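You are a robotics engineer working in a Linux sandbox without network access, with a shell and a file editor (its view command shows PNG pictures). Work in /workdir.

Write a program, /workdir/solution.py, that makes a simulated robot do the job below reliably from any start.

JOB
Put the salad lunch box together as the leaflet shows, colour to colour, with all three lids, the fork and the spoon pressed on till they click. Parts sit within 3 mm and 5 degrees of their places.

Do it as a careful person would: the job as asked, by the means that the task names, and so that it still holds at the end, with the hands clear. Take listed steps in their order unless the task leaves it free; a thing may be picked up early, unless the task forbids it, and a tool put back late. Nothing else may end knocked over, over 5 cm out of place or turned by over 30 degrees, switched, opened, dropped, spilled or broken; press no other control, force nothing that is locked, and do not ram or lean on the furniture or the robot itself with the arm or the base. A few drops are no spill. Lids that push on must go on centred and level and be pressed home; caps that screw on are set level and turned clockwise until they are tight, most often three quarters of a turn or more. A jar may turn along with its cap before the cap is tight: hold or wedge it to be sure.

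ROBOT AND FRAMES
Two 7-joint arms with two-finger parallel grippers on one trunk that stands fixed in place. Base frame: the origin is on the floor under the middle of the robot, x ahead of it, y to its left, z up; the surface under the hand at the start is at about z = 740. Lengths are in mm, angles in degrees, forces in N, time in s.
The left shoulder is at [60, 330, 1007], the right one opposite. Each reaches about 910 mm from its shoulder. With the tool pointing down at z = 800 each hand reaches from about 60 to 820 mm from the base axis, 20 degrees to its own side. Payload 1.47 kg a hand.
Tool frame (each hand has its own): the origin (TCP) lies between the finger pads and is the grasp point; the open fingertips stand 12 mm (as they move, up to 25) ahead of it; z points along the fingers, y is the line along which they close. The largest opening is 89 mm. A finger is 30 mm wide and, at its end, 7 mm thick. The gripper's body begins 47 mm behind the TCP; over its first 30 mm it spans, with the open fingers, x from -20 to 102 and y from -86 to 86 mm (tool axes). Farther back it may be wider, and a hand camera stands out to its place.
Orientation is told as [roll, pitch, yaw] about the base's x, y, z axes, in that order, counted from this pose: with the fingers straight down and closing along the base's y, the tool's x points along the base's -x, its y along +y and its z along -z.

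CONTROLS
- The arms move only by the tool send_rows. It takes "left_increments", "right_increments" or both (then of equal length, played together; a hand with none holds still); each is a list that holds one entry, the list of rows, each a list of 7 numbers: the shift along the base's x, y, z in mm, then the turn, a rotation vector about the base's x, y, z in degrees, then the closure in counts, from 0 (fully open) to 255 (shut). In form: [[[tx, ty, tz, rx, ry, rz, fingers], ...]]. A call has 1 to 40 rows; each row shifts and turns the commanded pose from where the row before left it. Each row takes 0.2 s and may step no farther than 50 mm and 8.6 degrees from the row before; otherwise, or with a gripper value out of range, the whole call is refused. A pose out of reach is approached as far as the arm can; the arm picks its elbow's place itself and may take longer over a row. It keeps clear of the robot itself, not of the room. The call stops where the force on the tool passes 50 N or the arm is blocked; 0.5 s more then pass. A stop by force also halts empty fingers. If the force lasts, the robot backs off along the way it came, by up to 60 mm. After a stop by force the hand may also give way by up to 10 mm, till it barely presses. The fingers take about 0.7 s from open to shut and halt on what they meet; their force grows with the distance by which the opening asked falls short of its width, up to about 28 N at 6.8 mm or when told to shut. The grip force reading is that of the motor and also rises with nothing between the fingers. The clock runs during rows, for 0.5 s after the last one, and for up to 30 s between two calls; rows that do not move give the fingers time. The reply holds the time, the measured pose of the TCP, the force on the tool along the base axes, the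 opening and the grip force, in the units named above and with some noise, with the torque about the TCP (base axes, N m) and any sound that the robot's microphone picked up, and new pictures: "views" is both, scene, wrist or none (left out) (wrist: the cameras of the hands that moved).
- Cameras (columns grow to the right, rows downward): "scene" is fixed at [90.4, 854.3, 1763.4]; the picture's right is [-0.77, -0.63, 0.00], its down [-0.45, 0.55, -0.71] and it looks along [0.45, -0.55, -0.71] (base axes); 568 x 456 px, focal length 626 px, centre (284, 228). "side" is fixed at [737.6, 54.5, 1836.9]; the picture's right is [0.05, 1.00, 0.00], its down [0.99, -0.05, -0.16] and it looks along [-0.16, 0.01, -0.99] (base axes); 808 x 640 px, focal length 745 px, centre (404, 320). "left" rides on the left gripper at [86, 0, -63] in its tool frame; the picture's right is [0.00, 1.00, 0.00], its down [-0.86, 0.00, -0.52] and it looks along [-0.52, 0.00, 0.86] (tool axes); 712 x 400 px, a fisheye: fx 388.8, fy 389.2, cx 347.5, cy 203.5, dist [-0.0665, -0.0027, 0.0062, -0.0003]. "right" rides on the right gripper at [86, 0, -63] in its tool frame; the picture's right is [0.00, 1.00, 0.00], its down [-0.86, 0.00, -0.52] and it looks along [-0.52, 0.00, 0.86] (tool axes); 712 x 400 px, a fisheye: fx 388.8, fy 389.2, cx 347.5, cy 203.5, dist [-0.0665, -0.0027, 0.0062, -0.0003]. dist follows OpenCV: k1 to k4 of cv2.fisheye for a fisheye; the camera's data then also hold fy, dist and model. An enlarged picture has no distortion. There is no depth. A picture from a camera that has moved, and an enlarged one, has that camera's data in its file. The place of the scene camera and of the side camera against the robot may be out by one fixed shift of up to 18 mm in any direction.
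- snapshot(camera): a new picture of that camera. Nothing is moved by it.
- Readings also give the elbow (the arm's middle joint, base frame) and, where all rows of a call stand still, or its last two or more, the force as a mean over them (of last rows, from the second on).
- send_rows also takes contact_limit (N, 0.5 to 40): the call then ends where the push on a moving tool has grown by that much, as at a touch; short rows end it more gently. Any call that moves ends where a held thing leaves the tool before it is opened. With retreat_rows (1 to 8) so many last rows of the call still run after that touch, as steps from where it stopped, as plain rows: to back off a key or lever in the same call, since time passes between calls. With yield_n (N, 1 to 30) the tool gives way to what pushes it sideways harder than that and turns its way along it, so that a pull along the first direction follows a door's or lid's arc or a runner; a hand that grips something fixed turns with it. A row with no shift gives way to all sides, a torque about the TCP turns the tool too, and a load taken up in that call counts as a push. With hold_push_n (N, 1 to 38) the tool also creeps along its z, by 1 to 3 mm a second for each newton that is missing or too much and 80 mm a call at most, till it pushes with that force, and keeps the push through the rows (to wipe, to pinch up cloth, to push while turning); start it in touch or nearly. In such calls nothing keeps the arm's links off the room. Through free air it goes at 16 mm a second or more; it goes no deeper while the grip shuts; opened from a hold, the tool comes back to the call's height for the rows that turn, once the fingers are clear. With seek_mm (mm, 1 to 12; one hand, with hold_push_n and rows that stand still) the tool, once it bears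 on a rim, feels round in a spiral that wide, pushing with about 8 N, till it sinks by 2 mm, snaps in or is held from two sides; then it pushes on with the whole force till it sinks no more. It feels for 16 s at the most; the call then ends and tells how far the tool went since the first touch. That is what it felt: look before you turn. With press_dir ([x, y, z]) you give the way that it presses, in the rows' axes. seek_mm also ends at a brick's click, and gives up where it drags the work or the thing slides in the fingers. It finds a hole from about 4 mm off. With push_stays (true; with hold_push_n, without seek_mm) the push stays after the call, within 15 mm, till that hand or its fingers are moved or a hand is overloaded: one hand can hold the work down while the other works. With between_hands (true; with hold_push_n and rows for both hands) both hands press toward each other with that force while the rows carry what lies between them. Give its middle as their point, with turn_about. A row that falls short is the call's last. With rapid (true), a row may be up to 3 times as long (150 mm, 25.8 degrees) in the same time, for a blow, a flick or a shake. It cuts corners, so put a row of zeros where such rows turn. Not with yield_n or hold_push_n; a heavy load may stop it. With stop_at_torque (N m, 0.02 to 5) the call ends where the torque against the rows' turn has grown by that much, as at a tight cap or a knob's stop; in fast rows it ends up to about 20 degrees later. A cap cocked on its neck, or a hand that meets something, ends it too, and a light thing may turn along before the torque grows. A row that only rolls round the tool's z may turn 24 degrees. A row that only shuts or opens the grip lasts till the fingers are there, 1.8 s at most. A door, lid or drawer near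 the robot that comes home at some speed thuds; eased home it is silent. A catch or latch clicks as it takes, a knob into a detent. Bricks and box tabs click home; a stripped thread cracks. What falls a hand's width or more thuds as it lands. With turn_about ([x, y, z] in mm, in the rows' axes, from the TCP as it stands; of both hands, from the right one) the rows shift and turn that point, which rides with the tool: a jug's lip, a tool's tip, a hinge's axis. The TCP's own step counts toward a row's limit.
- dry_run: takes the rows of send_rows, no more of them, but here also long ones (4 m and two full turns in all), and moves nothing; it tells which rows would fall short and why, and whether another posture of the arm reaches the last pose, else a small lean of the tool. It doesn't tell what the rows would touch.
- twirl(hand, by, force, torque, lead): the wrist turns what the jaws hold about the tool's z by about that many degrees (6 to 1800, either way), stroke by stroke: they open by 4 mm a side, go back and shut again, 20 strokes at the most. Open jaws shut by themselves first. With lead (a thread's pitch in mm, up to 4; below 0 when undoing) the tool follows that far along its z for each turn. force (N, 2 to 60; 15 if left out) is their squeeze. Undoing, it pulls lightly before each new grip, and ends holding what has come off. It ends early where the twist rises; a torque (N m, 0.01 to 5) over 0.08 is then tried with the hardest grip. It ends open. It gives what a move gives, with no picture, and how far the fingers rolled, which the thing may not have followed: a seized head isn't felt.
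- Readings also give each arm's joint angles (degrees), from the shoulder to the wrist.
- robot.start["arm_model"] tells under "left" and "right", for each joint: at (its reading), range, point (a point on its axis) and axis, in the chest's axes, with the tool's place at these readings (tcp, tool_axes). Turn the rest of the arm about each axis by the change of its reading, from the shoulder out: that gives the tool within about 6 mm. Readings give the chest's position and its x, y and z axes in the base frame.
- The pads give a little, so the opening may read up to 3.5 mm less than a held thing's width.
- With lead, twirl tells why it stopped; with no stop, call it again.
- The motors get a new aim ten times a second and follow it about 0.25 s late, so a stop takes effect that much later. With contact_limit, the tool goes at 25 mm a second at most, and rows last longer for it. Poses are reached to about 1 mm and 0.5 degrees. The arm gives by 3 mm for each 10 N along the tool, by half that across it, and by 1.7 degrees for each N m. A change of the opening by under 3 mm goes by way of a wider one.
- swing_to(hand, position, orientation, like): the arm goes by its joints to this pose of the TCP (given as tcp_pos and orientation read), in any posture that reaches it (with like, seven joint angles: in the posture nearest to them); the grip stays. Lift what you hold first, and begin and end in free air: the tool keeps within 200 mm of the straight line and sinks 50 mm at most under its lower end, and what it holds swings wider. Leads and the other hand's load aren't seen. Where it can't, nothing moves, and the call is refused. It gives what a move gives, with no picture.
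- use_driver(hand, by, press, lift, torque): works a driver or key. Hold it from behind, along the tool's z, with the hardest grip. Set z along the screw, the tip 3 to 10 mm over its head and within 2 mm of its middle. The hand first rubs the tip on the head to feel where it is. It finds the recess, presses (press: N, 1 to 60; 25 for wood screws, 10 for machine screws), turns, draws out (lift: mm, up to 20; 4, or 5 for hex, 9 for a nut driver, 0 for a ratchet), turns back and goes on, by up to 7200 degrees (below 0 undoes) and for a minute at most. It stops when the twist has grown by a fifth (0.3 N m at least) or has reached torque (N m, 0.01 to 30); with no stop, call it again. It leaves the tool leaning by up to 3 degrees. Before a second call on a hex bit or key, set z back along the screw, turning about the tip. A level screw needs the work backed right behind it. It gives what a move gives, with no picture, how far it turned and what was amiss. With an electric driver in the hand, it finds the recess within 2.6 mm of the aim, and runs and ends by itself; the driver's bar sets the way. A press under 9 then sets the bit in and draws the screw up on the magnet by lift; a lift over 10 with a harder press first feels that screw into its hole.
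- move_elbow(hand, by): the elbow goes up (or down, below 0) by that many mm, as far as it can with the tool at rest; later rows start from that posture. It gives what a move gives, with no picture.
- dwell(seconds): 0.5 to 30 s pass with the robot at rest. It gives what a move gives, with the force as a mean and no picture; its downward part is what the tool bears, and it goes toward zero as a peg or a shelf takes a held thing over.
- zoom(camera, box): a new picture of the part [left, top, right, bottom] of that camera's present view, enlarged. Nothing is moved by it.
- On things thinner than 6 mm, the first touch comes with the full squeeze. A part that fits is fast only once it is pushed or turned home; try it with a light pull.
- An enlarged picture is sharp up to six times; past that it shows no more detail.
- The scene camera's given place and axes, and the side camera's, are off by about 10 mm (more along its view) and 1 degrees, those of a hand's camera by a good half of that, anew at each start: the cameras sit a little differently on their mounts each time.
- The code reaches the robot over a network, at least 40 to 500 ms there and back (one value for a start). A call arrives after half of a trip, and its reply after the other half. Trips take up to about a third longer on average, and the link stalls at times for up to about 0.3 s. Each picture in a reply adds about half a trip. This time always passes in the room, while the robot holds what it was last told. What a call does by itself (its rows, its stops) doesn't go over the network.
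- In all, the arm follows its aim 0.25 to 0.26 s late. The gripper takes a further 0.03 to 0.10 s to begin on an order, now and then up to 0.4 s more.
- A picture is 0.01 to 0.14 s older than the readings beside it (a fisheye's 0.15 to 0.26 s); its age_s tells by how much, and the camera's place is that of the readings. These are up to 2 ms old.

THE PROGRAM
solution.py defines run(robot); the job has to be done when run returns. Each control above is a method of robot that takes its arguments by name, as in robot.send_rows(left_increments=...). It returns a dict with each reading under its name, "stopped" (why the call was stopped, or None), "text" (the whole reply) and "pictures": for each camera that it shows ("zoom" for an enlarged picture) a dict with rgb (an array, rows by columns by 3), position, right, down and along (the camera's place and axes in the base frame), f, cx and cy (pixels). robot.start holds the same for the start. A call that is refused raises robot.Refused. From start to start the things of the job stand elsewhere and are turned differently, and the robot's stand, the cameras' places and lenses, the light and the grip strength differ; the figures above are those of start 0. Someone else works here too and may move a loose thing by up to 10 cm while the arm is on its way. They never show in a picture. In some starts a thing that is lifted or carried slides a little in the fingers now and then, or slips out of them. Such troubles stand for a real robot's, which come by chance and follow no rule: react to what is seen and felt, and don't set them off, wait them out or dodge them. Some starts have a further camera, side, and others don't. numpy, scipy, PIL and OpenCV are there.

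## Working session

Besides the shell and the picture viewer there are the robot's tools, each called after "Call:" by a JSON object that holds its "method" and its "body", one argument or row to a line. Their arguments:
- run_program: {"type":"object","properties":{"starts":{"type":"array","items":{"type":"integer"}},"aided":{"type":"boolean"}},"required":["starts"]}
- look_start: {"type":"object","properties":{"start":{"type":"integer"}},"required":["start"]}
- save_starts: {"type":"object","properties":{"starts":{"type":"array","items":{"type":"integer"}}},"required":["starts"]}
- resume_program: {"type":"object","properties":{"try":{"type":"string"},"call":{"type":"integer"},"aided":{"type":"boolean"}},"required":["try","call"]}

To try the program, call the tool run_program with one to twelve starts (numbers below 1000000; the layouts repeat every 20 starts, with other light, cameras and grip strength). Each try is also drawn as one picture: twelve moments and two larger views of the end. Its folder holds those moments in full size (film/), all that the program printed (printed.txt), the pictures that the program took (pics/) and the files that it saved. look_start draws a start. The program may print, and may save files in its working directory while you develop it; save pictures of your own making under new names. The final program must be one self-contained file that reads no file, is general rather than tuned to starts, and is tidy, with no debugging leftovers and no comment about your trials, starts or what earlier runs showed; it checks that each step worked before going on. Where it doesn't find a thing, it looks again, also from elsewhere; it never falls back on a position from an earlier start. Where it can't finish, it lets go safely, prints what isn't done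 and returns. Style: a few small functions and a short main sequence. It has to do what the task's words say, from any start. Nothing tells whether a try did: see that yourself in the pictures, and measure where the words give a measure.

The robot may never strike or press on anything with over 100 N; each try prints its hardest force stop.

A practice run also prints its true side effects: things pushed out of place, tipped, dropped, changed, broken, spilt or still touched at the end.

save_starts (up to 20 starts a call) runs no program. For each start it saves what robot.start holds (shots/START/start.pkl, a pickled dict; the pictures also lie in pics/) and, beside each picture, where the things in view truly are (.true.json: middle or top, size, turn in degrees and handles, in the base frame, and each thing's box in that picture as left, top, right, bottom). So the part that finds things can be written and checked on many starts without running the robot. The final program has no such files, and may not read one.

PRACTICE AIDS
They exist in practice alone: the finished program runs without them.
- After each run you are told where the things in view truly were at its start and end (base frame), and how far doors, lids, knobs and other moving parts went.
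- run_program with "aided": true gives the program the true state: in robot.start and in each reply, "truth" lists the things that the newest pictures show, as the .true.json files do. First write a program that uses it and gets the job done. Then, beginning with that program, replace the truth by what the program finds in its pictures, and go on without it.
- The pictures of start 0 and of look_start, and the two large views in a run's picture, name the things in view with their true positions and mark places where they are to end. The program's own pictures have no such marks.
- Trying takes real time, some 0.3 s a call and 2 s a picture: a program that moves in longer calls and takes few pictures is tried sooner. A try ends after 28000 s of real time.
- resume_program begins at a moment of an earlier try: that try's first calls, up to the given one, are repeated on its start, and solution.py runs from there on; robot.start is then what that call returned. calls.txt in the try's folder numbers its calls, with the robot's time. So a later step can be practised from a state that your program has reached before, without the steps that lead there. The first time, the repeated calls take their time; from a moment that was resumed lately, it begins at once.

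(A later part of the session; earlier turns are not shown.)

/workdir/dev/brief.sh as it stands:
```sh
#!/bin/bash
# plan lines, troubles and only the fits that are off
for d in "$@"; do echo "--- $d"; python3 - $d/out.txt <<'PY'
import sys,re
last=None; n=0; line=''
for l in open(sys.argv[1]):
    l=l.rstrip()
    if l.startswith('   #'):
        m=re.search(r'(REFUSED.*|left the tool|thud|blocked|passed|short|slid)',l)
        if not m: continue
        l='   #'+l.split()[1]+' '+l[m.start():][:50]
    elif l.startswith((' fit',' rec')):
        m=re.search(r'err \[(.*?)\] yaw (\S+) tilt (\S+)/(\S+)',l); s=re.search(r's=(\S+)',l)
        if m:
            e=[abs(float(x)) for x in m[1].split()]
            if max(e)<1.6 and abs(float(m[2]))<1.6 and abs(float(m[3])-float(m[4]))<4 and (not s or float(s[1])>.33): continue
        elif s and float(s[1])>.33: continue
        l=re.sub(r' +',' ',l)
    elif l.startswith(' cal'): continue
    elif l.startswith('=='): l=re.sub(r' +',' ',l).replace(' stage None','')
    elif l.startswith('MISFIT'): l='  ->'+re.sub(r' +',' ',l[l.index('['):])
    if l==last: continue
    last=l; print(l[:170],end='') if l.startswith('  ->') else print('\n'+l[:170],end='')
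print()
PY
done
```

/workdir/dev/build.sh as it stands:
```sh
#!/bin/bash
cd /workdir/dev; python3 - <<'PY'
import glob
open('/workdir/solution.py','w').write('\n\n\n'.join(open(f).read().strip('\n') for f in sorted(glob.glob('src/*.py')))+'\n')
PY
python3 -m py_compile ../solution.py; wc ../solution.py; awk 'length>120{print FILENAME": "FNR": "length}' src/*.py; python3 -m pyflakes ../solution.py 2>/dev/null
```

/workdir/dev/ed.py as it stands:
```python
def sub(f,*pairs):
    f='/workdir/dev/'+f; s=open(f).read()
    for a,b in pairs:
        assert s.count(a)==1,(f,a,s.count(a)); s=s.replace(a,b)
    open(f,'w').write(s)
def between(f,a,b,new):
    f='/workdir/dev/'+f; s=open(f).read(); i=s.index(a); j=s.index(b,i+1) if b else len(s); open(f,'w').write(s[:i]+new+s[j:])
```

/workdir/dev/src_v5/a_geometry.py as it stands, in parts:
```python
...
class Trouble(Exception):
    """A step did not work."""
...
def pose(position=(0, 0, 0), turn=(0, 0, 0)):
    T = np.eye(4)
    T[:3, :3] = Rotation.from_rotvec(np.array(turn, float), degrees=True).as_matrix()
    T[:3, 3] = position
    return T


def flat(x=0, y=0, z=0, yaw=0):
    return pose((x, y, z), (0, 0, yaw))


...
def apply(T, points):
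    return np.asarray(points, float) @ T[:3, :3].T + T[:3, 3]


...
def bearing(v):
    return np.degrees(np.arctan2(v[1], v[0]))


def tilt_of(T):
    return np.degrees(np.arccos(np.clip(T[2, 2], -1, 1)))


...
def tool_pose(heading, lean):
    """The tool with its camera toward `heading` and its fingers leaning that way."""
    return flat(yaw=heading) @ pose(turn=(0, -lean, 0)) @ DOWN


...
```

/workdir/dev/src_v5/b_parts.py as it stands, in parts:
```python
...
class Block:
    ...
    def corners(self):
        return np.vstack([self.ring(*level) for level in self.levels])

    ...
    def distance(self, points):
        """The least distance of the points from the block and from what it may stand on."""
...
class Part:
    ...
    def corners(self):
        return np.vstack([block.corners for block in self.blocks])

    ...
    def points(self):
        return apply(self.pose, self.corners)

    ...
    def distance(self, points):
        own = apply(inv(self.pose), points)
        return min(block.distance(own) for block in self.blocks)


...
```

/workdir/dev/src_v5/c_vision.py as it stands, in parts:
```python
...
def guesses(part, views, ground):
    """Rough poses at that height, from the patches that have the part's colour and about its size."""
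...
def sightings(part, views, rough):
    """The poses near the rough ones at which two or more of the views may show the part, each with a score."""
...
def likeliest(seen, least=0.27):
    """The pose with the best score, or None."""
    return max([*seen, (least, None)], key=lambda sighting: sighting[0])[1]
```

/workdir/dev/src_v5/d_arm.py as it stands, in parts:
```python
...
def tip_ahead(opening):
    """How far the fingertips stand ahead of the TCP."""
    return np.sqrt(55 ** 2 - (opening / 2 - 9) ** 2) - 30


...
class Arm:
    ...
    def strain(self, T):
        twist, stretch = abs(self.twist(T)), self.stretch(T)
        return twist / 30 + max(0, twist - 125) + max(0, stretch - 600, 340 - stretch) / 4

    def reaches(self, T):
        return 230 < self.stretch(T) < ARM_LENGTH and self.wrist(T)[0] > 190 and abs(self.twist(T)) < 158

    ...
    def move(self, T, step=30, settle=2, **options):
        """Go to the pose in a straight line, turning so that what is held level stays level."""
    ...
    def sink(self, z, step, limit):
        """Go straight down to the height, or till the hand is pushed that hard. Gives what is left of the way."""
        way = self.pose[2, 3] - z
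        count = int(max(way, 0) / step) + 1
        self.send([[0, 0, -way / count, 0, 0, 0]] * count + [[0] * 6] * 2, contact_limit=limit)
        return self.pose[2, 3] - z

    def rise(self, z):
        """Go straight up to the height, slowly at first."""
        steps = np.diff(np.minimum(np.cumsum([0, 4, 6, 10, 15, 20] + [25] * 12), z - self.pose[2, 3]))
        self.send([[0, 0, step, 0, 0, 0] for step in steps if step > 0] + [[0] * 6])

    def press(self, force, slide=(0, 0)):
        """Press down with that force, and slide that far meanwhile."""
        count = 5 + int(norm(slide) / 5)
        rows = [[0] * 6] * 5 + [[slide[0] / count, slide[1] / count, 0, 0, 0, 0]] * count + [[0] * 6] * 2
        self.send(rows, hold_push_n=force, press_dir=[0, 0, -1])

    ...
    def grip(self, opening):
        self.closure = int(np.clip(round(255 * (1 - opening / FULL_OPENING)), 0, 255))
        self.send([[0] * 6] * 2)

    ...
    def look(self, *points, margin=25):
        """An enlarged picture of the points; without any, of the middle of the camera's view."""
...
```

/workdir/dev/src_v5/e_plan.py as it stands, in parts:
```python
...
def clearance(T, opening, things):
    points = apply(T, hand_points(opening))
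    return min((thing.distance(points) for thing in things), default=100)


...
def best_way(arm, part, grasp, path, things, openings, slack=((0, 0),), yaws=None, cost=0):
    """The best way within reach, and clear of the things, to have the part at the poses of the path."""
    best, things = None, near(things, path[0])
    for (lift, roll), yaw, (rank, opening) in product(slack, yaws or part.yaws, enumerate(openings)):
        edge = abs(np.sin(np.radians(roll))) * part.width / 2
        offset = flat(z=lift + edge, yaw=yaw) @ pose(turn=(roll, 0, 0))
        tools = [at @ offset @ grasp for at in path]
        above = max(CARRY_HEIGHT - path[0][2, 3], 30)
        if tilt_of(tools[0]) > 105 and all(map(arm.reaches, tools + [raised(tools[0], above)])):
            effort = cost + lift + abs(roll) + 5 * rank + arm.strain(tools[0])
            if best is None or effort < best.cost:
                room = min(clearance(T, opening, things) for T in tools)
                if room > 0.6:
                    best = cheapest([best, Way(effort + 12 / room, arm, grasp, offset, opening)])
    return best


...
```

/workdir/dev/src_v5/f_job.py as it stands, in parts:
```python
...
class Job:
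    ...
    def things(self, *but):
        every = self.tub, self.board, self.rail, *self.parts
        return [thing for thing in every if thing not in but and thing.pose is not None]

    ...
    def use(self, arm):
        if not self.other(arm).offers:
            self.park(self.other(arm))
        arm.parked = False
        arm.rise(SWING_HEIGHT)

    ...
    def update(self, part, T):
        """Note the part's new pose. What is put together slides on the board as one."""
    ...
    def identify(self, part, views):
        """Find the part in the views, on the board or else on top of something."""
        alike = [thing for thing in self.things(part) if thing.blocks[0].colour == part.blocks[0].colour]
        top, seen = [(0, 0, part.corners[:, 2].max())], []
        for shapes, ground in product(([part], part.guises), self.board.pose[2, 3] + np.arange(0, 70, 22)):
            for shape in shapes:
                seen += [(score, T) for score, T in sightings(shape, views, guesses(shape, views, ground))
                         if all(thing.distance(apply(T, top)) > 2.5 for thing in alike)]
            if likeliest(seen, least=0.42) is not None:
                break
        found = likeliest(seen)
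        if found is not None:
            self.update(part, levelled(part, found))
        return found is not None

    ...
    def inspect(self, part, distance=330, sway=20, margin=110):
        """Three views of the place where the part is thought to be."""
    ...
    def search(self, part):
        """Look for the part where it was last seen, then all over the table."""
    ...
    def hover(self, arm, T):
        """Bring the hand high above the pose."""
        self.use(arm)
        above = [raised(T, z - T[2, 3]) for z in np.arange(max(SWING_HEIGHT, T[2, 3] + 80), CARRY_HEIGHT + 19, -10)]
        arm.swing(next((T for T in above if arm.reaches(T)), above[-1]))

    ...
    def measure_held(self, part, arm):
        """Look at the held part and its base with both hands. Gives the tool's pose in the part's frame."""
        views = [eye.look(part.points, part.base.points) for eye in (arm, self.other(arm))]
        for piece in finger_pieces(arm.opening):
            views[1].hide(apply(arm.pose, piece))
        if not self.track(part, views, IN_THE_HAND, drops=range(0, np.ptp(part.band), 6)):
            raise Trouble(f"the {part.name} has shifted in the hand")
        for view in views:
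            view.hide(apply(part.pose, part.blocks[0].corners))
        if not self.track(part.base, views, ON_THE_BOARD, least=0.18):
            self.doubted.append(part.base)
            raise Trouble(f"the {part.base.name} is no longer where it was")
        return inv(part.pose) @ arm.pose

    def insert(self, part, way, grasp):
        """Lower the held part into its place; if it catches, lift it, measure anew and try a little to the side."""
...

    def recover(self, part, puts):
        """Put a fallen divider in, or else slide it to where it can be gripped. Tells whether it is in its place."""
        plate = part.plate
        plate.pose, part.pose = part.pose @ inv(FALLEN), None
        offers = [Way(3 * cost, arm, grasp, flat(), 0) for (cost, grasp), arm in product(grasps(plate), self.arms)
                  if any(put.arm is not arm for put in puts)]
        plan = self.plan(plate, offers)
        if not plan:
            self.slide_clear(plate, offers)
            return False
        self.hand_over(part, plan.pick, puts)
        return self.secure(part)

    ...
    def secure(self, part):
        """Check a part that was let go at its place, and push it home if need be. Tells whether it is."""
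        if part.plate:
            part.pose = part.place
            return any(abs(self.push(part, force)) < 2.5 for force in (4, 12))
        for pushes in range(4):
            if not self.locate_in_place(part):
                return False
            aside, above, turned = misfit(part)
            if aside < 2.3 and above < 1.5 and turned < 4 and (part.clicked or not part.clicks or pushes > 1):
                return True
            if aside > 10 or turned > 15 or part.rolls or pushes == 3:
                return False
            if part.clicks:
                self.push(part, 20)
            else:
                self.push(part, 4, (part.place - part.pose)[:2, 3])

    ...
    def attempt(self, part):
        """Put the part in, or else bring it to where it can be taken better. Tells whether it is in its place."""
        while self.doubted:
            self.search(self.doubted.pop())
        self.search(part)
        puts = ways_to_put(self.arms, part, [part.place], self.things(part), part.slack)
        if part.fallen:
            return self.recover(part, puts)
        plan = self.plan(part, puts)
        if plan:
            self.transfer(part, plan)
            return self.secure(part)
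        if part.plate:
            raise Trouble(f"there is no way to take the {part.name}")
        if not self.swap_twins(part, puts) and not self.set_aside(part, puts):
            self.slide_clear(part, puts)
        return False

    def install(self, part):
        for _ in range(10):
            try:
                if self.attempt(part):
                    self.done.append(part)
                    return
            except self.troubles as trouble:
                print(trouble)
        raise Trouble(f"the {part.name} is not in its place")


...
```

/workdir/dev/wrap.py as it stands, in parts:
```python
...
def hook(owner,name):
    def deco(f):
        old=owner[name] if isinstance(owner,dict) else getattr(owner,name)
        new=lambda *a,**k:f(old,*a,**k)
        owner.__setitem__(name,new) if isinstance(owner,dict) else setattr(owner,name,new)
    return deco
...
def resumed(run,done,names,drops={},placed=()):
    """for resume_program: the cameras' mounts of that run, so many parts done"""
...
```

View /tmp/m.png

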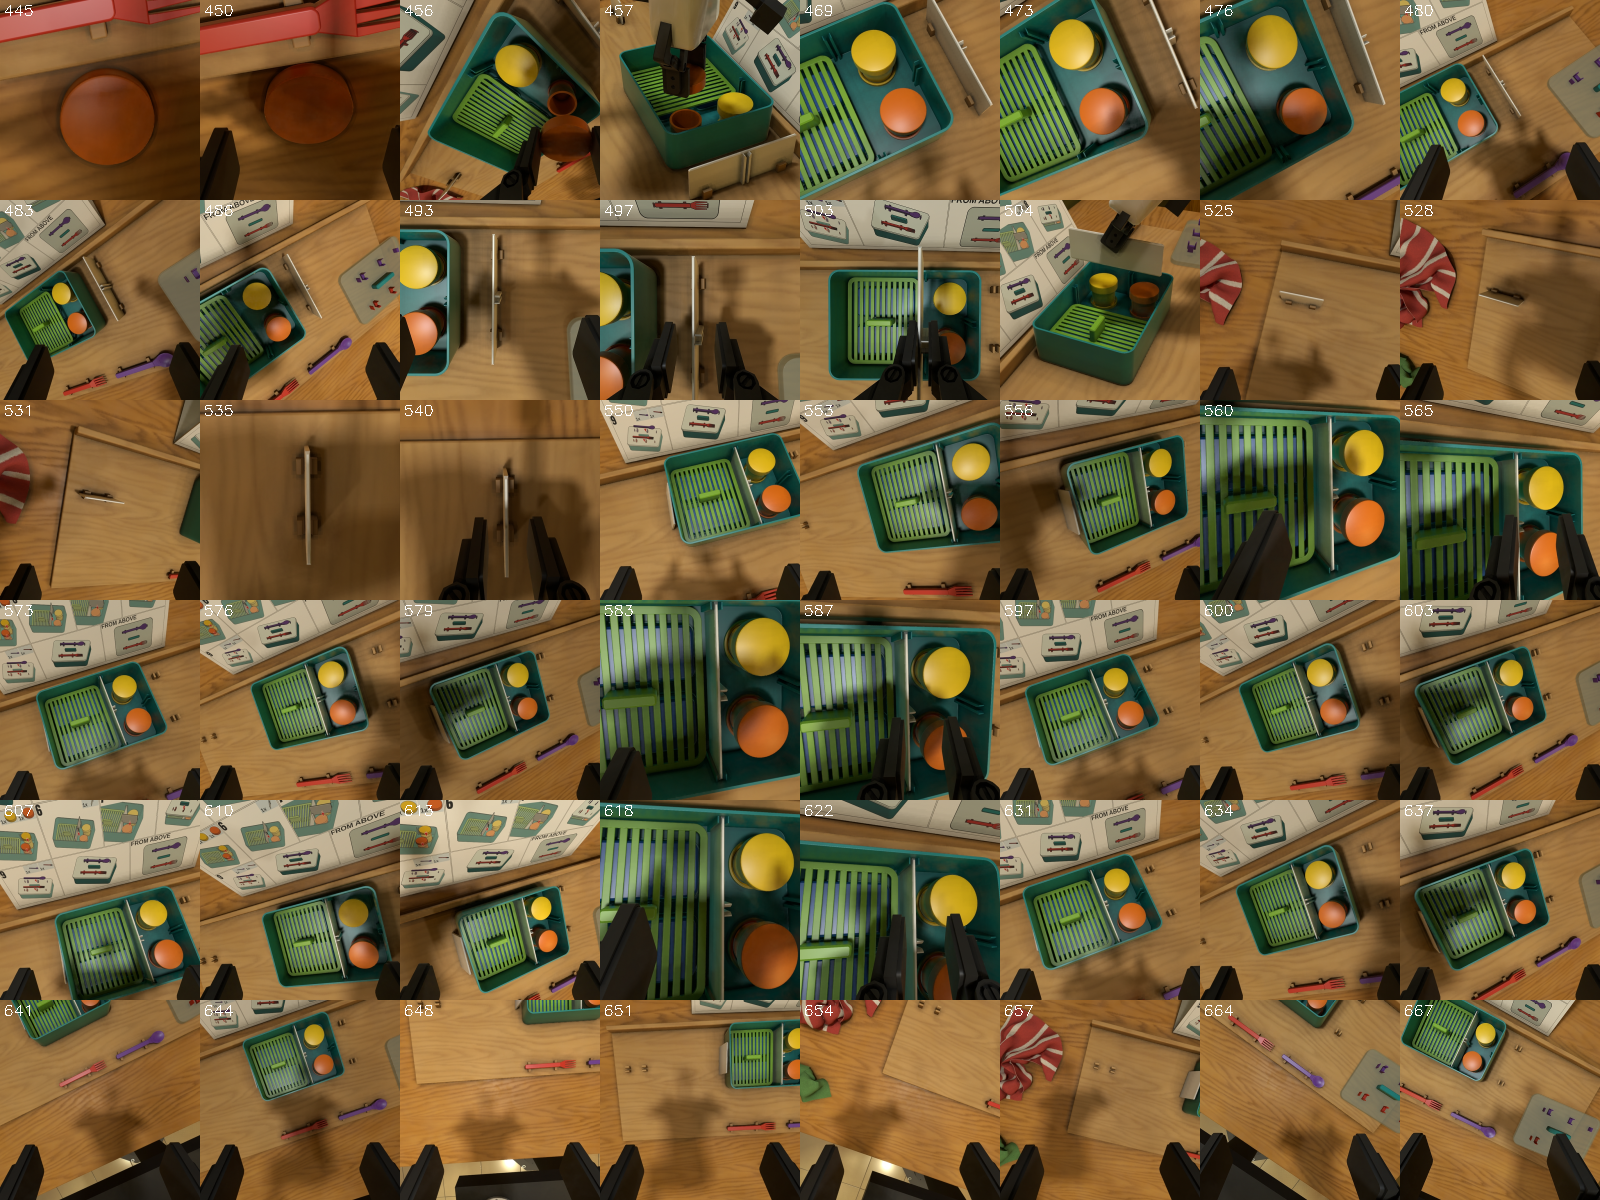

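```bash
cd /workdir/dev; cat > tmpa.py <<'EOF'
from ed import *
sub('src/f_job.py',("""        top, seen = [(0, 0, part.corners[:, 2].max())], []
""","""        top, gap, seen = [(0, 0, part.corners[:, 2].max())], 22 if part.plate else 2.5, []
"""),("apply(T, top)) > 2.5 for","apply(T, top)) > gap for"),
("""        if part.plate:
            raise Trouble(f"there is no way to take the {part.name}")
        if not self.swap_twins""","""        if part.plate:
            self.topple(part)
        elif not self.swap_twins"""),
("""    def recover(self, part, puts):""",'''    def topple(self, part):
        """Feel down the wall on which a divider leans, and draw it over by its top edge so that it falls flat."""
        edge = flat(*apply(part.pose, (0, 0, part.band[1])), bearing(-part.pose[:, 2]))
        poses = [edge @ flat(22, y, tip_ahead(0) + 5) @ tool_pose(heading, 0)
                 for y, heading in product((0, 20, -20), EITHER_WAY)]
        arm, T = min(product(self.arms, poses), key=lambda option: Arm.strain(*option))
        if not arm.reaches(T) or clearance(T, 0, self.things(part)) < 1:
            raise Trouble(f"there is no way to take the {part.name}")
        self.hover(arm, T)
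        arm.grip(0)
        arm.move(T, step=5, contact_limit=4)
        if not arm.stopped:
            arm.move(flat(*-10 * edge[:2, 0]) @ T, step=0.5, contact_limit=1.5)
            arm.sink(T[2, 3] - 12, 1, 3)
            arm.press(3, 45 * edge[:2, 0])
        arm.rise(SWING_HEIGHT)

    def recover(self, part, puts):'''))
EOF
python3 tmpa.py; ./build.sh; cat > ../solution.py <<'EOF'
import sys; sys.path.insert(0,'/workdir/dev')
from wrap import *
@hook(Job,'install')
def _(old,job,part):
    job.update(job.tub,flat(728.3,112,751.8)); part.pose=flat(725,200,752,90); return old(job,part)
def run(robot): resumed('036_start207',8,['short divider'])(robot)
EOF
```

```text
 1280  7283 59479 ../solution.py
```

Call:
{"method": "resume_program", "body": {
  "try": "035_start207",
  "call": 497,
  "aided": true
}}

```text
start 207: the program ran to its end; ended at 1509 s after 421 calls; force stops 0; side effects: none; picture: runs/037_start207/film.png
truly, at the start (base frame, mm): freezer pack middle [722.0, 292.0, 761.0], turned -87.0 degrees; freezer pack middle [643.0, 544.0, 761.0], turned -118.0 degrees; drain grid middle [512.0, 376.0, 765.0], turned -87.0 degrees; long divider middle [729.0, -50.0, 778.0], turned -90.0 degrees; short divider middle [717.0, 477.0, 778.0], turned 0.0 degrees; dressing pot middle [473.0, 253.0, 762.0], turned -105.0 degrees; crouton pot middle [606.0, 87.0, 774.0], turned 10.0 degrees; dressing lid middle [471.0, 136.0, 747.0], turned 67.0 degrees; crouton lid middle [455.0, -11.0, 747.0], turned -7.0 degrees; lunch box lid middle [621.0, -265.0, 767.0], turned -86.0 degrees; lunch fork middle [529.0, 149.0, 764.0], turned -90.0 degrees; lunch spoon middle [529.0, -31.0, 764.0], turned -90.0 degrees; lunch board middle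 [667.0, 112.0, 759.0], turned -90.0 degrees; lunch tub middle [727.0, 112.0, 785.0], turned -90.0 degrees
truly, at the end (base frame, mm): freezer pack middle [761.0, 153.0, 765.0], turned -90.0 degrees; freezer pack middle [694.0, 154.0, 765.0], turned 90.0 degrees; drain grid middle [727.0, 156.0, 787.0], turned 90.0 degrees; long divider middle [728.0, 83.0, 782.0], turned -90.0 degrees; short divider middle [728.0, 231.0, 778.0], turned -93.0 degrees; dressing pot middle [689.0, 44.0, 778.0], turned -136.0 degrees; crouton pot middle [766.0, 44.0, 778.0], turned -9.0 degrees; dressing lid middle [689.0, 44.0, 797.0], turned 32.0 degrees; crouton lid middle [766.0, 44.0, 797.0], turned -11.0 degrees; lunch box lid middle [621.0, -265.0, 767.0], turned -86.0 degrees; lunch fork middle [529.0, 149.0, 764.0], turned -90.0 degrees; lunch spoon middle [529.0, -31.0, 764.0], turned -90.0 degrees; lunch tub middle [727.0, 112.0, 785.0], turned -90.0 degrees; lunch board middle [667.0, 112.0, 759.0], turned -90.0 degrees; lunch leaflet middle [958.0, 98.0, 873.0], turned -91.0 degrees
```

```bash
cd /workdir/dev; ./brief.sh ../runs/037*; grep -n " rec" ../runs/037*/out.txt | head -20; head -40 ../runs/037*/out.txt | sed -E 's/ q \[[^]]*\]//' | cut -c1-220
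```

```text
--- ../runs/037_start207

 rec1 short divider [740. 83. 802. -38. 0. -0.] err [ 11.8 -132.3 45.1] yaw 2.8 tilt 37.6/13 8.3s
== short divider left cost 31 lean 20 put [ 12. 0. 0. 180.]
 fit2 short divider v[3] s=0.40 d=[-0. 1. 0.1 -0.6 0. -0.1] err [ 11.8 -131.3 44.4] yaw 2.7 tilt 38.2/13
 fit3 short divider v[4] s=0.41 d=[ 0. -5.1 -0. 0.1 -0. 0.2] err [ 11.8 -135.4 47.6] yaw 2.8 tilt 38.1/13
the short divider is not in the hand
 rec4 short divider None 7.6s
   #60 REFUSED it found no way there; nothing moved
 rec5 short divider [727. 214. 753. 13. 0. 177.] err [ -0.7 -11. -0.1] yaw -0.2 tilt 13.1/13 22.6s
 rec6 short divider [720. 85. 806. 41. -0. 180.] err [ -7.9 -129.1 47.9] yaw 2.9 tilt 40.6/13 5.7s
== short divider left cost 33 lean 30 put [ 12. 0. 0. 180.]
 fit7 short divider v[23] s=0.23 d=[ 0. -1.5 0. -0.1 -0. -0.1] err [ -7.9 -128. 46.9] yaw 2.8 tilt 40.5/13
the short divider is no longer where it was
 rec8 short divider None 11.8s
   #132 REFUSED it found no way there; nothing moved
 rec10 short divider [ 722. 85. 807. 43. 0. -180.] err [ -5.9 -128.4 47.7] yaw 3.2 tilt 42.9/13 6.0s
== short divider left cost 35 lean 20 put [ 12. 0. 0. 180.]
 fit11 short divider v[42] s=0.27 d=[ 0. -0.4 -0. -0. -0. -0.2] err [ -5.9 -128.1 47.4] yaw 3.0 tilt 42.9/13
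 fit12 short divider v[43] s=0.50 d=[-0. -4.8 0. 0.4 -0. 0.5] err [ -5.9 -131.8 50.8] yaw 3.4 tilt 42.5/13
the short divider is not in the hand
 rec13 short divider [815. 140. 778. 0. 0. 90.] err [ 86.5 -91. 26.4] yaw -86.9 tilt 0.0/13 9.6s
there is no way to take the short divider
 rec14 short divider [739. 86. 807. -28. 0. -0.] err [ 11.4 -133.3 52.4] yaw 2.9 tilt 28.2/13 8.7s
== short divider left cost 36 lean 40 put [ 12. 0. 0. 180.]
 fit15 short divider v[50] s=0.27 d=[-0. 0. 0. -0.1 0. -0.1] err [ 11.4 -133.2 52.4] yaw 2.7 tilt 28.3/13
 fit16 short divider v[51] s=0.48 d=[-0. -2.3 -0. -0. 0. 0.1] err [ 11.4 -135.2 53.4] yaw 2.8 tilt 28.3/13
the short divider is not in the hand
 rec17 short divider None 10.1s
 rec19 short divider [ 724. 85. 807. 43. 0. -180.] err [ -4.3 -128.1 48.3] yaw 3.3 tilt 42.7/13 5.9s
== short divider left cost 37 lean 30 put [ 12. 0. 0. 180.]
 fit20 short divider v[70] s=0.23 d=[ 0. -0.2 -0. -0.4 -0. -0.2] err [ -4.4 -128.1 48.2] yaw 3.1 tilt 42.4/13
the short divider is no longer where it was
 rec21 short divider [721. 115. 793. 19. 1. -0.] err [ -7.2 -124.7 39.9] yaw 2.8 tilt 18.9/13 9.7s
== short divider left cost 41 lean 40 put [ 12. 0. 0. 180.]
 fit22 short divider v[74] s=0.22 d=[ 0. 2.4 0. 0. -0. 0. ] err [ -7.2 -122.4 40.7] yaw 2.9 tilt 18.9/13
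the short divider is no longer where it was
 rec23 short divider [733. 100. 788. 0. 0. -0.] err [ 4.5 -131.5 35.7] yaw 2.9 tilt 0.0/13 9.6s
== short divider left cost 43 lean 50 put [ 12. 0. 0. 180.]
 fit24 short divider v[78] s=0.26 d=[ 0. 2.4 0. -0.1 -0. -0.1] err [ 4.5 -129. 35.7] yaw 2.8 tilt 0.1/13
 fit25 short divider v[79] s=0.26 d=[ 0. 1.3 -0. -0.1 -0. -0. ] err [ 4.5 -127.7 35.7] yaw 2.7 tilt 0.2/13
the short divider is not in the hand
 rec26 short divider None 9.6s
 rec28 short divider [731. 85. 807. -30. -0. -0.] err [ 3.4 -132.8 51.5] yaw 3.0 tilt 29.7/13 9.2s
== short divider left cost 46 lean 50 put [ 12. 0. 0. 180.]
 fit29 short divider v[98] s=0.42 d=[-0. 0.2 0.1 -0.8 0. -0.3] err [ 3.4 -132.3 51.2] yaw 2.7 tilt 30.5/13
 fit30 short divider v[99] s=0.48 d=[-0. -1.5 -0. 0.4 0. -1.5] err [ 3.4 -133.7 52.1] yaw 1.3 tilt 30.1/13
the short divider is not in the hand
 rec31 short divider [729. 83. 792. -16. -1. 0.] err [ 1. -140.9 38.8] yaw 3.3 tilt 16.0/13 13.0s
== short divider left cost 48 lean 20 put [ 12. 0. 0. 180.]
 fit32 short divider v[103] s=0.44 d=[ 0. -5.6 -0. 0. -0. -0.2] err [ 1. -146.2 40.3] yaw 3.1 tilt 16.0/13
 fit33 short divider v[104] s=0.45 d=[-0. 1.1 0. -0.1 0. 0.1] err [ 1. -145.2 40. ] yaw 3.1 tilt 16.1/13
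the short divider is not in the hand
the short divider is not in its place
11: rec1 short divider [740.  83. 802. -38.   0.  -0.] err [  11.8 -132.3   45.1] yaw 2.8 tilt 37.6/13 8.3s
35: rec4 short divider None  7.6s
67: rec5 short divider [727. 214. 753.  13.   0. 177.] err [ -0.7 -11.   -0.1] yaw -0.2 tilt 13.1/13 22.6s
78: rec6 short divider [720.  85. 806.  41.  -0. 180.] err [  -7.9 -129.1   47.9] yaw 2.9 tilt 40.6/13 5.7s
94: rec8 short divider None  11.8s
126: rec9 short divider [729. 238. 754. -14.   1. 177.] err [-0.   1.1  1.1] yaw -0.1 tilt 13.9/13 21.3s
137: rec10 short divider [ 722.   85.  807.   43.    0. -180.] err [  -5.9 -128.4   47.7] yaw 3.2 tilt 42.9/13 6.0s
160: rec13 short divider [815. 140. 778.   0.   0.  90.] err [ 86.5 -91.   26.4] yaw -86.9 tilt 0.0/13 9.6s
169: rec14 short divider [739.  86. 807. -28.   0.  -0.] err [  11.4 -133.3   52.4] yaw 2.9 tilt 28.2/13 8.7s
192: rec17 short divider None  10.1s
222: rec18 short divider [728. 237. 754. -13.  -0. 177.] err [-0.1  0.5  0.9] yaw -0.4 tilt 13.2/13 23.3s
233: rec19 short divider [ 724.   85.  807.   43.    0. -180.] err [  -4.3 -128.1   48.3] yaw 3.3 tilt 42.7/13 5.9s
249: rec21 short divider [721. 115. 793.  19.   1.  -0.] err [  -7.2 -124.7   39.9] yaw 2.8 tilt 18.9/13 9.7s
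265: rec23 short divider [733. 100. 788.   0.   0.  -0.] err [   4.5 -131.5   35.7] yaw 2.9 tilt 0.0/13 9.6s
287: rec26 short divider None  9.6s
317: rec27 short divider [728. 238. 754. -14.   0. 177.] err [-0.1  0.8  1.1] yaw -0.2 tilt 13.9/13 19.3s
328: rec28 short divider [731.  85. 807. -30.  -0.  -0.] err [   3.4 -132.8   51.5] yaw 3.0 tilt 29.7/13 9.2s
351: rec31 short divider [729.  83. 792. -16.  -1.   0.] err [   1.  -140.9   38.8] yaw 3.3 tilt 16.0/13 13.0s
   # 3 send r 794.5 [546.1, -285.7, 1051.5] [0.4, 80.1, -114.0] F [-0.07, 0.06, 0.06] M [0.04, 0.03, -0.03] w 88.7 0.1  
   # 4 swin r 795.4 [547.9, -284.8, 1051.9] [0.2, 80.1, -114.2] F [-0.7, -0.5, 0.0] M [0.03, -0.01, -0.01] w 88.7 0.0  
   # 5 send r 796.4 [547.9, -285.1, 1052.2] [0.4, 80.1, -114.0] F [0.27, 0.04, -0.14] M [0.03, 0.01, -0.02] w 88.7 0.0  
   # 6 send l 797.8 [723.5, 171.3, 940.1] [-0.3, 20.4, 141.9] F [-0.11, -0.1, -0.14] M [-0.01, 0.0, 0.02] w 88.3 0.0  
   # 7 swin l 799.6 [593.4, 226.7, 983.7] [-0.2, 45.2, 169.0] F [0.3, -0.1, -0.7] M [-0.05, 0.03, -0.04] w 88.3 0.1  
   # 8 send l 800.6 [593.4, 226.2, 983.6] [-0.4, 45.1, 168.8] F [-0.02, 0.08, -0.03] M [0.04, 0.01, 0.03] w 88.3 0.0  
   # 10 swin l 803.0 [695.8, 120.9, 1007.7] [-20.5, 14.2, 163.8] F [0.7, 0.3, -0.4] M [0.0, 0.03, -0.02] w 88.3 0.0  
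   # 11 send l 804.0 [696.1, 120.3, 1007.5] [-20.5, 14.2, 163.8] F [-0.09, -0.12, 0.0] M [0.01, 0.0, -0.02] w 88.3 0.1  
   # 13 swin l 806.0 [728.3, 284.0, 1008.6] [20.3, 14.2, 174.1] F [-0.7, -0.2, 0.0] M [0.02, -0.01, -0.01] w 88.3 0.1  
   # 14 send l 807.0 [727.5, 284.5, 1008.2] [20.3, 14.2, 174.1] F [-0.02, -0.3, 0.07] M [0.02, -0.01, -0.01] w 88.3 0.1  
 rec1 short divider [740.  83. 802. -38.   0.  -0.] err [  11.8 -132.3   45.1] yaw 2.8 tilt 37.6/13 8.3s
== short divider left cost 31 lean 20 put [ 12.   0.   0. 180.]
   # 16 send l 816.6 [727.5, 284.5, 1008.1] [20.3, 14.2, 174.1] F [0.08, 0.06, -0.03] M [-0.03, 0.02, 0.05] w 88.3 0.1  
   # 17 swin l 818.2 [735.9, 117.0, 940.0] [39.3, 15.5, -167.9] F [0.2, 0.1, 1.3] M [0.03, 0.0, 0.03] w 88.3 0.0  
   # 18 send l 819.2 [736.0, 117.2, 940.0] [39.3, 15.6, -167.9] F [-0.16, -0.06, -0.37] M [0.0, -0.01, 0.01] w 88.3 0.0  
 fit2 short divider v[3] s=0.40 d=[-0.   1.   0.1 -0.6  0.  -0.1] err [  11.8 -131.3   44.4] yaw 2.7 tilt 38.2/13
   # 20 send l 821.0 [736.0, 117.2, 940.0] [39.3, 15.6, -167.9] F [-0.14, -0.06, -0.05] M [0.01, -0.01, -0.02] w 25.4 0.2  
   # 21 send l 822.4 [735.7, 118.3, 904.1] [39.9, 15.4, -167.3] F [0.08, -0.41, -0.17] M [-0.04, -0.02, -0.02] w 25.4 0.0  
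   # 22 send l 824.6 [737.2, 117.8, 876.2] [39.9, 15.4, -167.8] F [0.1, 0.05, 0.03] M [0.01, -0.02, 0.02] w 25.4 0.1 {'contact_limit': 5} 
 fit3 short divider v[4] s=0.41 d=[ 0.  -5.1 -0.   0.1 -0.   0.2] err [  11.8 -135.4   47.6] yaw 2.8 tilt 38.1/13
   # 24 send l 826.3 [735.5, 114.8, 876.3] [39.9, 15.4, -167.3] F [0.03, -0.02, 0.14] M [0.01, -0.01, -0.03] w 25.4 0.0  
   # 25 send l 827.5 [736.5, 114.0, 877.0] [39.9, 15.4, -167.8] F [-0.12, -0.28, 0.2] M [-0.01, 0.02, -0.01] w 25.4 0.1  
   # 26 send l 830.5 [736.5, 113.5, 849.0] [39.7, 15.8, -167.4] F [0.33, 0.26, -0.16] M [-0.02, -0.03, -0.01] w 25.4 0.0 {'contact_limit': 4} 
   # 27 send l 831.7 [736.5, 113.5, 849.1] [39.7, 15.8, -167.4] F [0.17, -0.23, 0.04] M [-0.01, -0.01, 0.01] w 0.1 19.2  
   # 28 send l 832.9 [736.5, 113.5, 849.1] [39.7, 15.8, -167.4] F [-0.04, -0.04, 0.12] M [0.01, -0.02, 0.01] w 5.8 0.0  
   # 29 send l 835.1 [737.1, 114.1, 940.1] [39.7, 15.8, -167.3] F [-0.3, -1.0, -0.2] M [0.01, 0.01, 0.01] w 5.8 0.1  
the short divider is not in the hand
   # 30 send l 835.9 [737.1, 114.0, 940.0] [39.7, 15.8, -167.4] F [0.01, 0.12, 0.03] M [-0.03, 0.0, 0.0] w 5.8 0.0  
   # 31 swin l 837.5 [612.5, 139.6, 1030.9] [-0.3, 45.0, 160.8] F [0.6, 1.3, 1.1] M [0.01, -0.01, -0.03] w 5.8 0.1  
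   # 32 send l 839.1 [612.8, 139.6, 1031.3] [-0.3, 45.0, 160.8] F [-0.17, -0.01, 0.0] M [0.02, -0.03, 0.01] w 88.8 0.0  
   # 34 swin l 841.4 [683.8, 26.6, 1054.5] [-21.0, 17.9, 154.2] F [-0.1, 0.0, 0.1] M [-0.01, 0.01, -0.02] w 88.8 0.1  
   # 35 send l 842.4 [683.9, 26.9, 1054.6] [-20.9, 18.0, 154.2] F [0.18, 0.4, 0.32] M [0.0, -0.01, 0.01] w 88.8 0.1  
   # 37 swin l 844.4 [738.5, 184.8, 1054.0] [21.0, 17.9, 167.8] F [0.1, 0.8, -0.1] M [0.04, 0.02, -0.03] w 88.8 0.0  
   # 38 send l 845.4 [738.6, 184.6, 1054.1] [21.0, 17.8, 167.8] F [0.25, 0.03, -0.03] M [0.02, -0.04, 0.01] w 88.8 0.0  
 rec4 short divider None  7.6s
   # 40 send l 854.0 [738.6, 184.6, 1054.1] [21.0, 17.8, 167.8] F [-0.08, -0.19, 0.07] M [0.03, 0.02, -0.03] w 88.8 0.0  
   # 41 swin l 856.4 [428.5, 154.7, 1100.2] [-0.2, 25.2, 154.7] F [1.3, -0.6, 0.5] M [0.01, 0.02, -0.02] w 88.8 0.1  
   # 42 send l 857.4 [428.8, 154.8, 1100.0] [-0.2, 25.1, 154.7] F [0.15, -0.1, -0.22] M [-0.01, 0.0, -0.01] w 88.8 0.0  
   # 44 swin l 859.2 [606.2, 148.5, 1100.0] [0.0, 25.0, 161.7] F [0.5, 0.4, -0.1] M [-0.02, 0.02, 0.0] w 88.8 0.1  
   # 45 send l 860.2 [605.5, 148.0, 1100.1] [0.0, 25.1, 161.6] F [-0.38, 0.07, 0.19] M [0.0, 0.02, 0.01] w 88.8 0.1  
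```

```bash
cd /workdir/dev; cat > tmpa.py <<'EOF'
from ed import *
between('src/f_job.py','    def identify(self','            if likeliest(seen, least=0.42)','''    def plausible(self, part, T):
        """False where a known thing of the part's colour is, and for a divider that would balance on top of things."""
        top = apply(T, [(0, 0, part.corners[:, 2].max())])
        alike = [thing for thing in self.things(part) if thing.blocks[0].colour == part.blocks[0].colour]
        if part.plate and tilt_of(T) < 60 and T[2, 3] > self.board.pose[2, 3] + 30:
            return False
        return all(thing.distance(top) > (22 if part.plate else 2.5) for thing in alike)

    def identify(self, part, views):
        """Find the part in the views, on the board or else on top of something."""
        seen = []
        for shapes, ground in product(([part], part.guises), self.board.pose[2, 3] + np.arange(0, 70, 22)):
            for shape in shapes:
                seen += [(score, T) for score, T in sightings(shape, views, guesses(shape, views, ground))
                         if self.plausible(part, T)]
''')
between('src/f_job.py','    def inspect(self','    def search(self','''    def inspect(self, part, distance=330, sway=20, margin=110):
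        """Three views of the place where the part is thought to be; next to a wall of the tub, from the open side."""
        spot = part.points.mean(0)
        arm = min(self.arms, key=lambda arm: (arm.offers, norm(spot - arm.shoulder) + 150 * arm.parked))
        self.use(arm)
        right, left = (self.tub.blocks[0].distance(apply(inv(self.tub.pose), [spot]) + (0, y, 0)) for y in (-1, 1))
        shun, views = 10 * (right - left) * (right < 28), []
        for lean, aside in ((30 + 0.75 * sway, 0), (30 - 0.75 * sway, sway), (30 - 0.75 * sway, -sway)):
            arm.aim(spot, distance, lean, aside + shun)
            views.append(arm.look(part.points, margin=margin))
        return views

''')
EOF
python3 tmpa.py; cp ../solution.py /tmp/stub207.py; ./build.sh; cp /tmp/stub207.py ../solution.py
```

```text
 1288  7365 60003 ../solution.py
```

Call:
{"method": "resume_program", "body": {
  "try": "035_start207",
  "call": 497,
  "aided": true
}}

```text
start 207: the program ran to its end; ended at 1210 s after 284 calls; force stops 0; side effects: none; picture: runs/038_start207/film.png
truly, at the start (base frame, mm): freezer pack middle [722.0, 292.0, 761.0], turned -87.0 degrees; freezer pack middle [643.0, 544.0, 761.0], turned -118.0 degrees; drain grid middle [512.0, 376.0, 765.0], turned -87.0 degrees; long divider middle [729.0, -50.0, 778.0], turned -90.0 degrees; short divider middle [717.0, 477.0, 778.0], turned 0.0 degrees; dressing pot middle [473.0, 253.0, 762.0], turned -105.0 degrees; crouton pot middle [606.0, 87.0, 774.0], turned 10.0 degrees; dressing lid middle [471.0, 136.0, 747.0], turned 67.0 degrees; crouton lid middle [455.0, -11.0, 747.0], turned -7.0 degrees; lunch box lid middle [621.0, -265.0, 767.0], turned -86.0 degrees;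 lunch fork middle [529.0, 149.0, 764.0], turned -90.0 degrees; lunch spoon middle [529.0, -31.0, 764.0], turned -90.0 degrees; lunch board middle [667.0, 112.0, 759.0], turned -90.0 degrees; lunch tub middle [727.0, 112.0, 785.0], turned -90.0 degrees
truly, at the end (base frame, mm): freezer pack middle [753.0, 182.0, 765.0], turned -90.0 degrees; freezer pack middle [686.0, 181.0, 765.0], turned 89.0 degrees; drain grid middle [720.0, 177.0, 787.0], turned 89.0 degrees; long divider middle [718.0, 111.0, 782.0], turned -91.0 degrees; short divider middle [715.0, 222.0, 787.0], turned 89.0 degrees; dressing pot middle [679.0, 72.0, 778.0], turned -138.0 degrees; crouton pot middle [757.0, 71.0, 778.0], turned -5.0 degrees; dressing lid middle [679.0, 72.0, 797.0], turned 31.0 degrees; crouton lid middle [757.0, 71.0, 797.0], turned -7.0 degrees; lunch box lid middle [621.0, -265.0, 767.0], turned -86.0 degrees; lunch fork middle [529.0, 149.0, 764.0], turned -90.0 degrees; lunch spoon middle [529.0, -31.0, 764.0], turned -90.0 degrees; lunch tub middle [719.0, 139.0, 785.0], turned -91.0 degrees; lunch board middle [667.0, 112.0, 759.0], turned -90.0 degrees; lunch leaflet middle [958.0, 98.0, 873.0], turned -91.0 degrees
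```

```bash
cd /workdir/dev; ./brief.sh ../runs/038*; grep -n " rec" ../runs/038*/out.txt | head -20; grep -B4 -A4 "hold_push_n': 3" ../runs/038*/out.txt | sed -E 's/ q \[[^]]*\]//' | cut -c1-220 | head -40
```

```text
--- ../runs/038_start207

 rec1 short divider None 8.0s
 rec3 short divider [728. 227. 751. 0. 0. -4.] err [ 0.1 -4.1 -0.6] yaw -1.0 tilt 0.0/13 10.7s
== short divider left cost 35 lean 20 put [ 12. 0. 0. 180.]
 fit4 short divider v[18] s=0.44 d=[ 0. -2.2 -0. -0.4 0. 0.5] err [ 0. -6.2 -0.6] yaw -0.5 tilt 0.4/13
 fit5 short divider v[19] s=0.62 d=[-0. -3. -0. -0.1 0. 4.1] err [-0.2 -9.1 -0.6] yaw 3.6 tilt 0.5/13
the short divider is not in the hand
 rec6 short divider [723. 112. 756. 0. 0. 179.] err [ 7.5 -108.6 -3.7] yaw 0.2 tilt 0.0/109 0.6s
== short divider left cost 41 lean 30 put [ 12. 0. 0. 180.]
 fit7 short divider v[23] s=0.87 d=[ 0. 2. -0. 1. -0. 0.] err [ 7.5 -110.2 -3.7] yaw 0.2 tilt 1.1/109
 fit8 short divider v[24] s=0.55 d=[ 0. -1.2 -0. -1. -0. 0. ] err [ 7.4 -110.9 -3.7] yaw 0.2 tilt 2.1/109
the short divider is not in the hand
 rec9 short divider [712. 98. 759. 17. 0. 179.] err [ -2.8 -115.6 -2.3] yaw 0.1 tilt 17.5/110 0.9s
== short divider left cost 43 lean 20 put [ 12. 0. 0. 180.]
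 fit10 short divider v[28] s=0.52 d=[-0. 0.2 -0. 0. 0. -0. ] err [ -2.8 -115.7 -2.3] yaw 0.1 tilt 17.5/110
 fit11 short divider v[29] s=0.52 d=[-0. 1.9 -0. 1. 0. -0.3] err [ -2.8 -114.4 -2.8] yaw -0.1 tilt 16.5/110
the hand met something above the short divider
 rec12 short divider [711. 97. 758. 17. 0. 179.] err [ -4. -116. -3.] yaw 0.3 tilt 17.1/110 0.8s
== short divider left cost 44 lean 40 put [ 12. 0. 0. 180.]
 fit13 short divider v[33] s=0.51 d=[-0. 0.4 -0. 0. 0. 0. ] err [ -4. -116.4 -2.9] yaw 0.3 tilt 17.1/110
 fit14 short divider v[34] s=0.60 d=[-0. 1.7 0. 0.6 0. -0.2] err [ -4. -115. -3.3] yaw 0.1 tilt 16.5/110
the hand met something above the short divider
 rec15 short divider [724. 97. 759. 17. -0. 179.] err [ 7.7 -116.2 -2.4] yaw 0.2 tilt 16.8/110 0.7s
== short divider left cost 45 lean 30 put [ 12. 0. 0. 180.]
 fit16 short divider v[38] s=0.47 d=[-0. 0.2 -0. 0. 0. -0.1] err [ 7.7 -116.5 -2.4] yaw 0.1 tilt 16.8/110
 fit17 short divider v[39] s=0.60 d=[-0. 1.6 -0. 0.6 0. 0.1] err [ 7.7 -115.2 -2.8] yaw 0.2 tilt 16.2/110
the hand met something above the short divider
 rec18 short divider [728. 111. 756. 0. 0. 179.] err [ 13.3 -110.2 -3.8] yaw 0.2 tilt 0.0/110 0.8s
== short divider left cost 47 lean 40 put [ 12. 0. 0. 180.]
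 fit19 short divider v[43] s=0.88 d=[ 0. -0.3 -0. 0.6 -0. 0. ] err [ 13.3 -109.7 -3.8] yaw 0.2 tilt 0.6/110
 fit20 short divider v[44] s=0.62 d=[ 0. -0.3 -0. -0.1 -0. 0. ] err [ 13.3 -109.9 -3.9] yaw 0.3 tilt 0.6/110
the hand met something above the short divider
 rec21 short divider [727. 111. 757. 0. 0. 179.] err [ 12.1 -110.4 -3.5] yaw 0.2 tilt 0.0/110 0.8s
== short divider left cost 50 lean 50 put [ 12. 0. 0. 180.]
 fit22 short divider v[48] s=0.90 d=[-0. -0.5 -0. 0.6 0. 0. ] err [ 12.1 -109.7 -3.5] yaw 0.2 tilt 0.6/110
 fit23 short divider v[49] s=0.73 d=[-0. -1.5 -0. -1.2 0. 0. ] err [ 12.1 -110.7 -3.5] yaw 0.3 tilt 1.8/110
the hand met something above the short divider
 rec24 short divider [725. 111. 756. 0. 0. 179.] err [ 9.7 -110.4 -3.7] yaw 0.2 tilt 0.0/110 1.0s
== short divider left cost 54 lean 50 put [ 12. 0. 0. 180.]
 fit25 short divider v[53] s=0.88 d=[-0. -0.7 -0. 0.5 0. 0.1] err [ 9.7 -109.5 -3.7] yaw 0.2 tilt 0.5/110
 fit26 short divider v[54] s=0.76 d=[ 0. -1. -0. -1. -0. 0.1] err [ 9.7 -110.1 -3.8] yaw 0.3 tilt 1.4/110
the hand met something above the short divider
 rec27 short divider [719. 111. 756. 0. 0. 179.] err [ 4.2 -110.2 -3.7] yaw 0.1 tilt 0.0/110 0.9s
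== short divider left cost 55 lean 20 put [ 12. 0. 0. 180.]
 fit28 short divider v[58] s=0.85 d=[ 0. -0.6 -0. 0.6 -0. -0.1] err [ 4.2 -109.3 -3.7] yaw 0.0 tilt 0.7/110
 fit29 short divider v[59] s=0.61 d=[ 0. -0.1 -0. 0.1 -0. 0.1] err [ 4.2 -109.5 -3.7] yaw 0.2 tilt 0.5/110
the short divider is not in the hand
 rec30 short divider [714. 97. 759. 18. -0. 179.] err [ -1.2 -116.5 -3.4] yaw 0.2 tilt 18.3/111 0.7s
== short divider left cost 56 lean 30 put [ 12. 0. 0. 180.]
 fit31 short divider v[63] s=0.44 d=[-0. 0.1 -0. -0. 0. -0.2] err [ -1.2 -116.6 -3.4] yaw 0.0 tilt 18.2/111
 fit32 short divider v[64] s=0.56 d=[ 0. 1.9 -0. 1. -0. -0.6] err [ -1.2 -115.3 -3.9] yaw -0.5 tilt 17.2/111
the hand met something above the short divider
the short divider is not in its place
11: rec1 short divider None  8.0s
41: rec2 short divider [729. 237. 753. -13.   0. 177.] err [0.1 0.5 0.6] yaw -0.3 tilt 13.3/13 11.1s
52: rec3 short divider [728. 227. 751.   0.   0.  -4.] err [ 0.1 -4.1 -0.6] yaw -1.0 tilt 0.0/13 10.7s
77: rec6 short divider [723. 112. 756.   0.   0. 179.] err [   7.5 -108.6   -3.7] yaw 0.2 tilt 0.0/109 0.6s
100: rec9 short divider [712.  98. 759.  17.   0. 179.] err [  -2.8 -115.6   -2.3] yaw 0.1 tilt 17.5/110 0.9s
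122: rec12 short divider [711.  97. 758.  17.   0. 179.] err [  -4. -116.   -3.] yaw 0.3 tilt 17.1/110 0.8s
144: rec15 short divider [724.  97. 759.  17.  -0. 179.] err [   7.7 -116.2   -2.4] yaw 0.2 tilt 16.8/110 0.7s
166: rec18 short divider [728. 111. 756.   0.   0. 179.] err [  13.3 -110.2   -3.8] yaw 0.2 tilt 0.0/110 0.8s
187: rec21 short divider [727. 111. 757.   0.   0. 179.] err [  12.1 -110.4   -3.5] yaw 0.2 tilt 0.0/110 0.8s
208: rec24 short divider [725. 111. 756.   0.   0. 179.] err [   9.7 -110.4   -3.7] yaw 0.2 tilt 0.0/110 1.0s
230: rec27 short divider [719. 111. 756.   0.   0. 179.] err [   4.2 -110.2   -3.7] yaw 0.1 tilt 0.0/110 0.9s
254: rec30 short divider [714.  97. 759.  18.  -0. 179.] err [  -1.2 -116.5   -3.4] yaw 0.2 tilt 18.3/111 0.7s
```

```bash
cd /workdir/dev; cat > tmpa.py <<'EOF'
from ed import *
sub('src/e_plan.py',("                if room > 0.6:\n","                if room > 0.6 and clearance(tools[0], part.width, things) > 0.6:\n"))
sub('src/f_job.py',("            self.doubted.append(part.base)\n",""),
("""                print(trouble)
""","""                print(trouble)
                self.doubted.append(part.base)
"""),
("""        while self.doubted:
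            self.search(self.doubted.pop())
""","""        while self.doubted:
            thing = self.doubted.pop()
            self.identify(thing, self.inspect(thing))
"""),
("""        edge = flat(*apply(part.pose, (0, 0, part.band[1])), bearing(-part.pose[:, 2]))
""","""        across = part.pose[:3, 1] * (1, 1, 0)
        away = max((across, -across), key=lambda way: self.tub.distance([part.points.mean(0) + way]))
        edge = flat(*apply(part.pose, (0, 0, part.band[1])), bearing(away))
"""))
EOF
python3 tmpa.py; ./build.sh; cp /tmp/stub207.py ../solution.py
```

```text
 1291  7391 60242 ../solution.py
```

Call:
{"method": "resume_program", "body": {
  "try": "035_start207",
  "call": 497,
  "aided": true
}}

```text
start 207: the program ran to its end; ended at 1146 s after 211 calls; force stops 0; side effects: none; picture: runs/039_start207/film.png
truly, at the start (base frame, mm): freezer pack middle [722.0, 292.0, 761.0], turned -87.0 degrees; freezer pack middle [643.0, 544.0, 761.0], turned -118.0 degrees; drain grid middle [512.0, 376.0, 765.0], turned -87.0 degrees; long divider middle [729.0, -50.0, 778.0], turned -90.0 degrees; short divider middle [717.0, 477.0, 778.0], turned 0.0 degrees; dressing pot middle [473.0, 253.0, 762.0], turned -105.0 degrees; crouton pot middle [606.0, 87.0, 774.0], turned 10.0 degrees; dressing lid middle [471.0, 136.0, 747.0], turned 67.0 degrees; crouton lid middle [455.0, -11.0, 747.0], turned -7.0 degrees; lunch box lid middle [621.0, -265.0, 767.0], turned -86.0 degrees; lunch fork middle [529.0, 149.0, 764.0], turned -90.0 degrees; lunch spoon middle [529.0, -31.0, 764.0], turned -90.0 degrees; lunch board middle [667.0, 112.0, 759.0], turned -90.0 degrees; lunch tub middle [727.0, 112.0, 785.0], turned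 -90.0 degrees
truly, at the end (base frame, mm): freezer pack middle [761.0, 153.0, 765.0], turned -90.0 degrees; freezer pack middle [694.0, 154.0, 765.0], turned 90.0 degrees; drain grid middle [727.0, 156.0, 787.0], turned 90.0 degrees; long divider middle [728.0, 83.0, 782.0], turned -90.0 degrees; short divider middle [727.0, 45.0, 782.0], turned 180.0 degrees; dressing pot middle [687.0, 44.0, 778.0], turned -137.0 degrees; crouton pot middle [767.0, 44.0, 778.0], turned -8.0 degrees; dressing lid middle [687.0, 44.0, 797.0], turned 32.0 degrees; crouton lid middle [767.0, 44.0, 797.0], turned -11.0 degrees; lunch box lid middle [621.0, -265.0, 767.0], turned -86.0 degrees; lunch fork middle [529.0, 149.0, 764.0], turned -90.0 degrees; lunch spoon middle [529.0, -31.0, 764.0], turned -90.0 degrees; lunch tub middle [727.0, 112.0, 785.0], turned -90.0 degrees; lunch board middle [667.0, 112.0, 759.0], turned -90.0 degrees; lunch leaflet middle [958.0, 98.0, 873.0], turned -91.0 degrees
```

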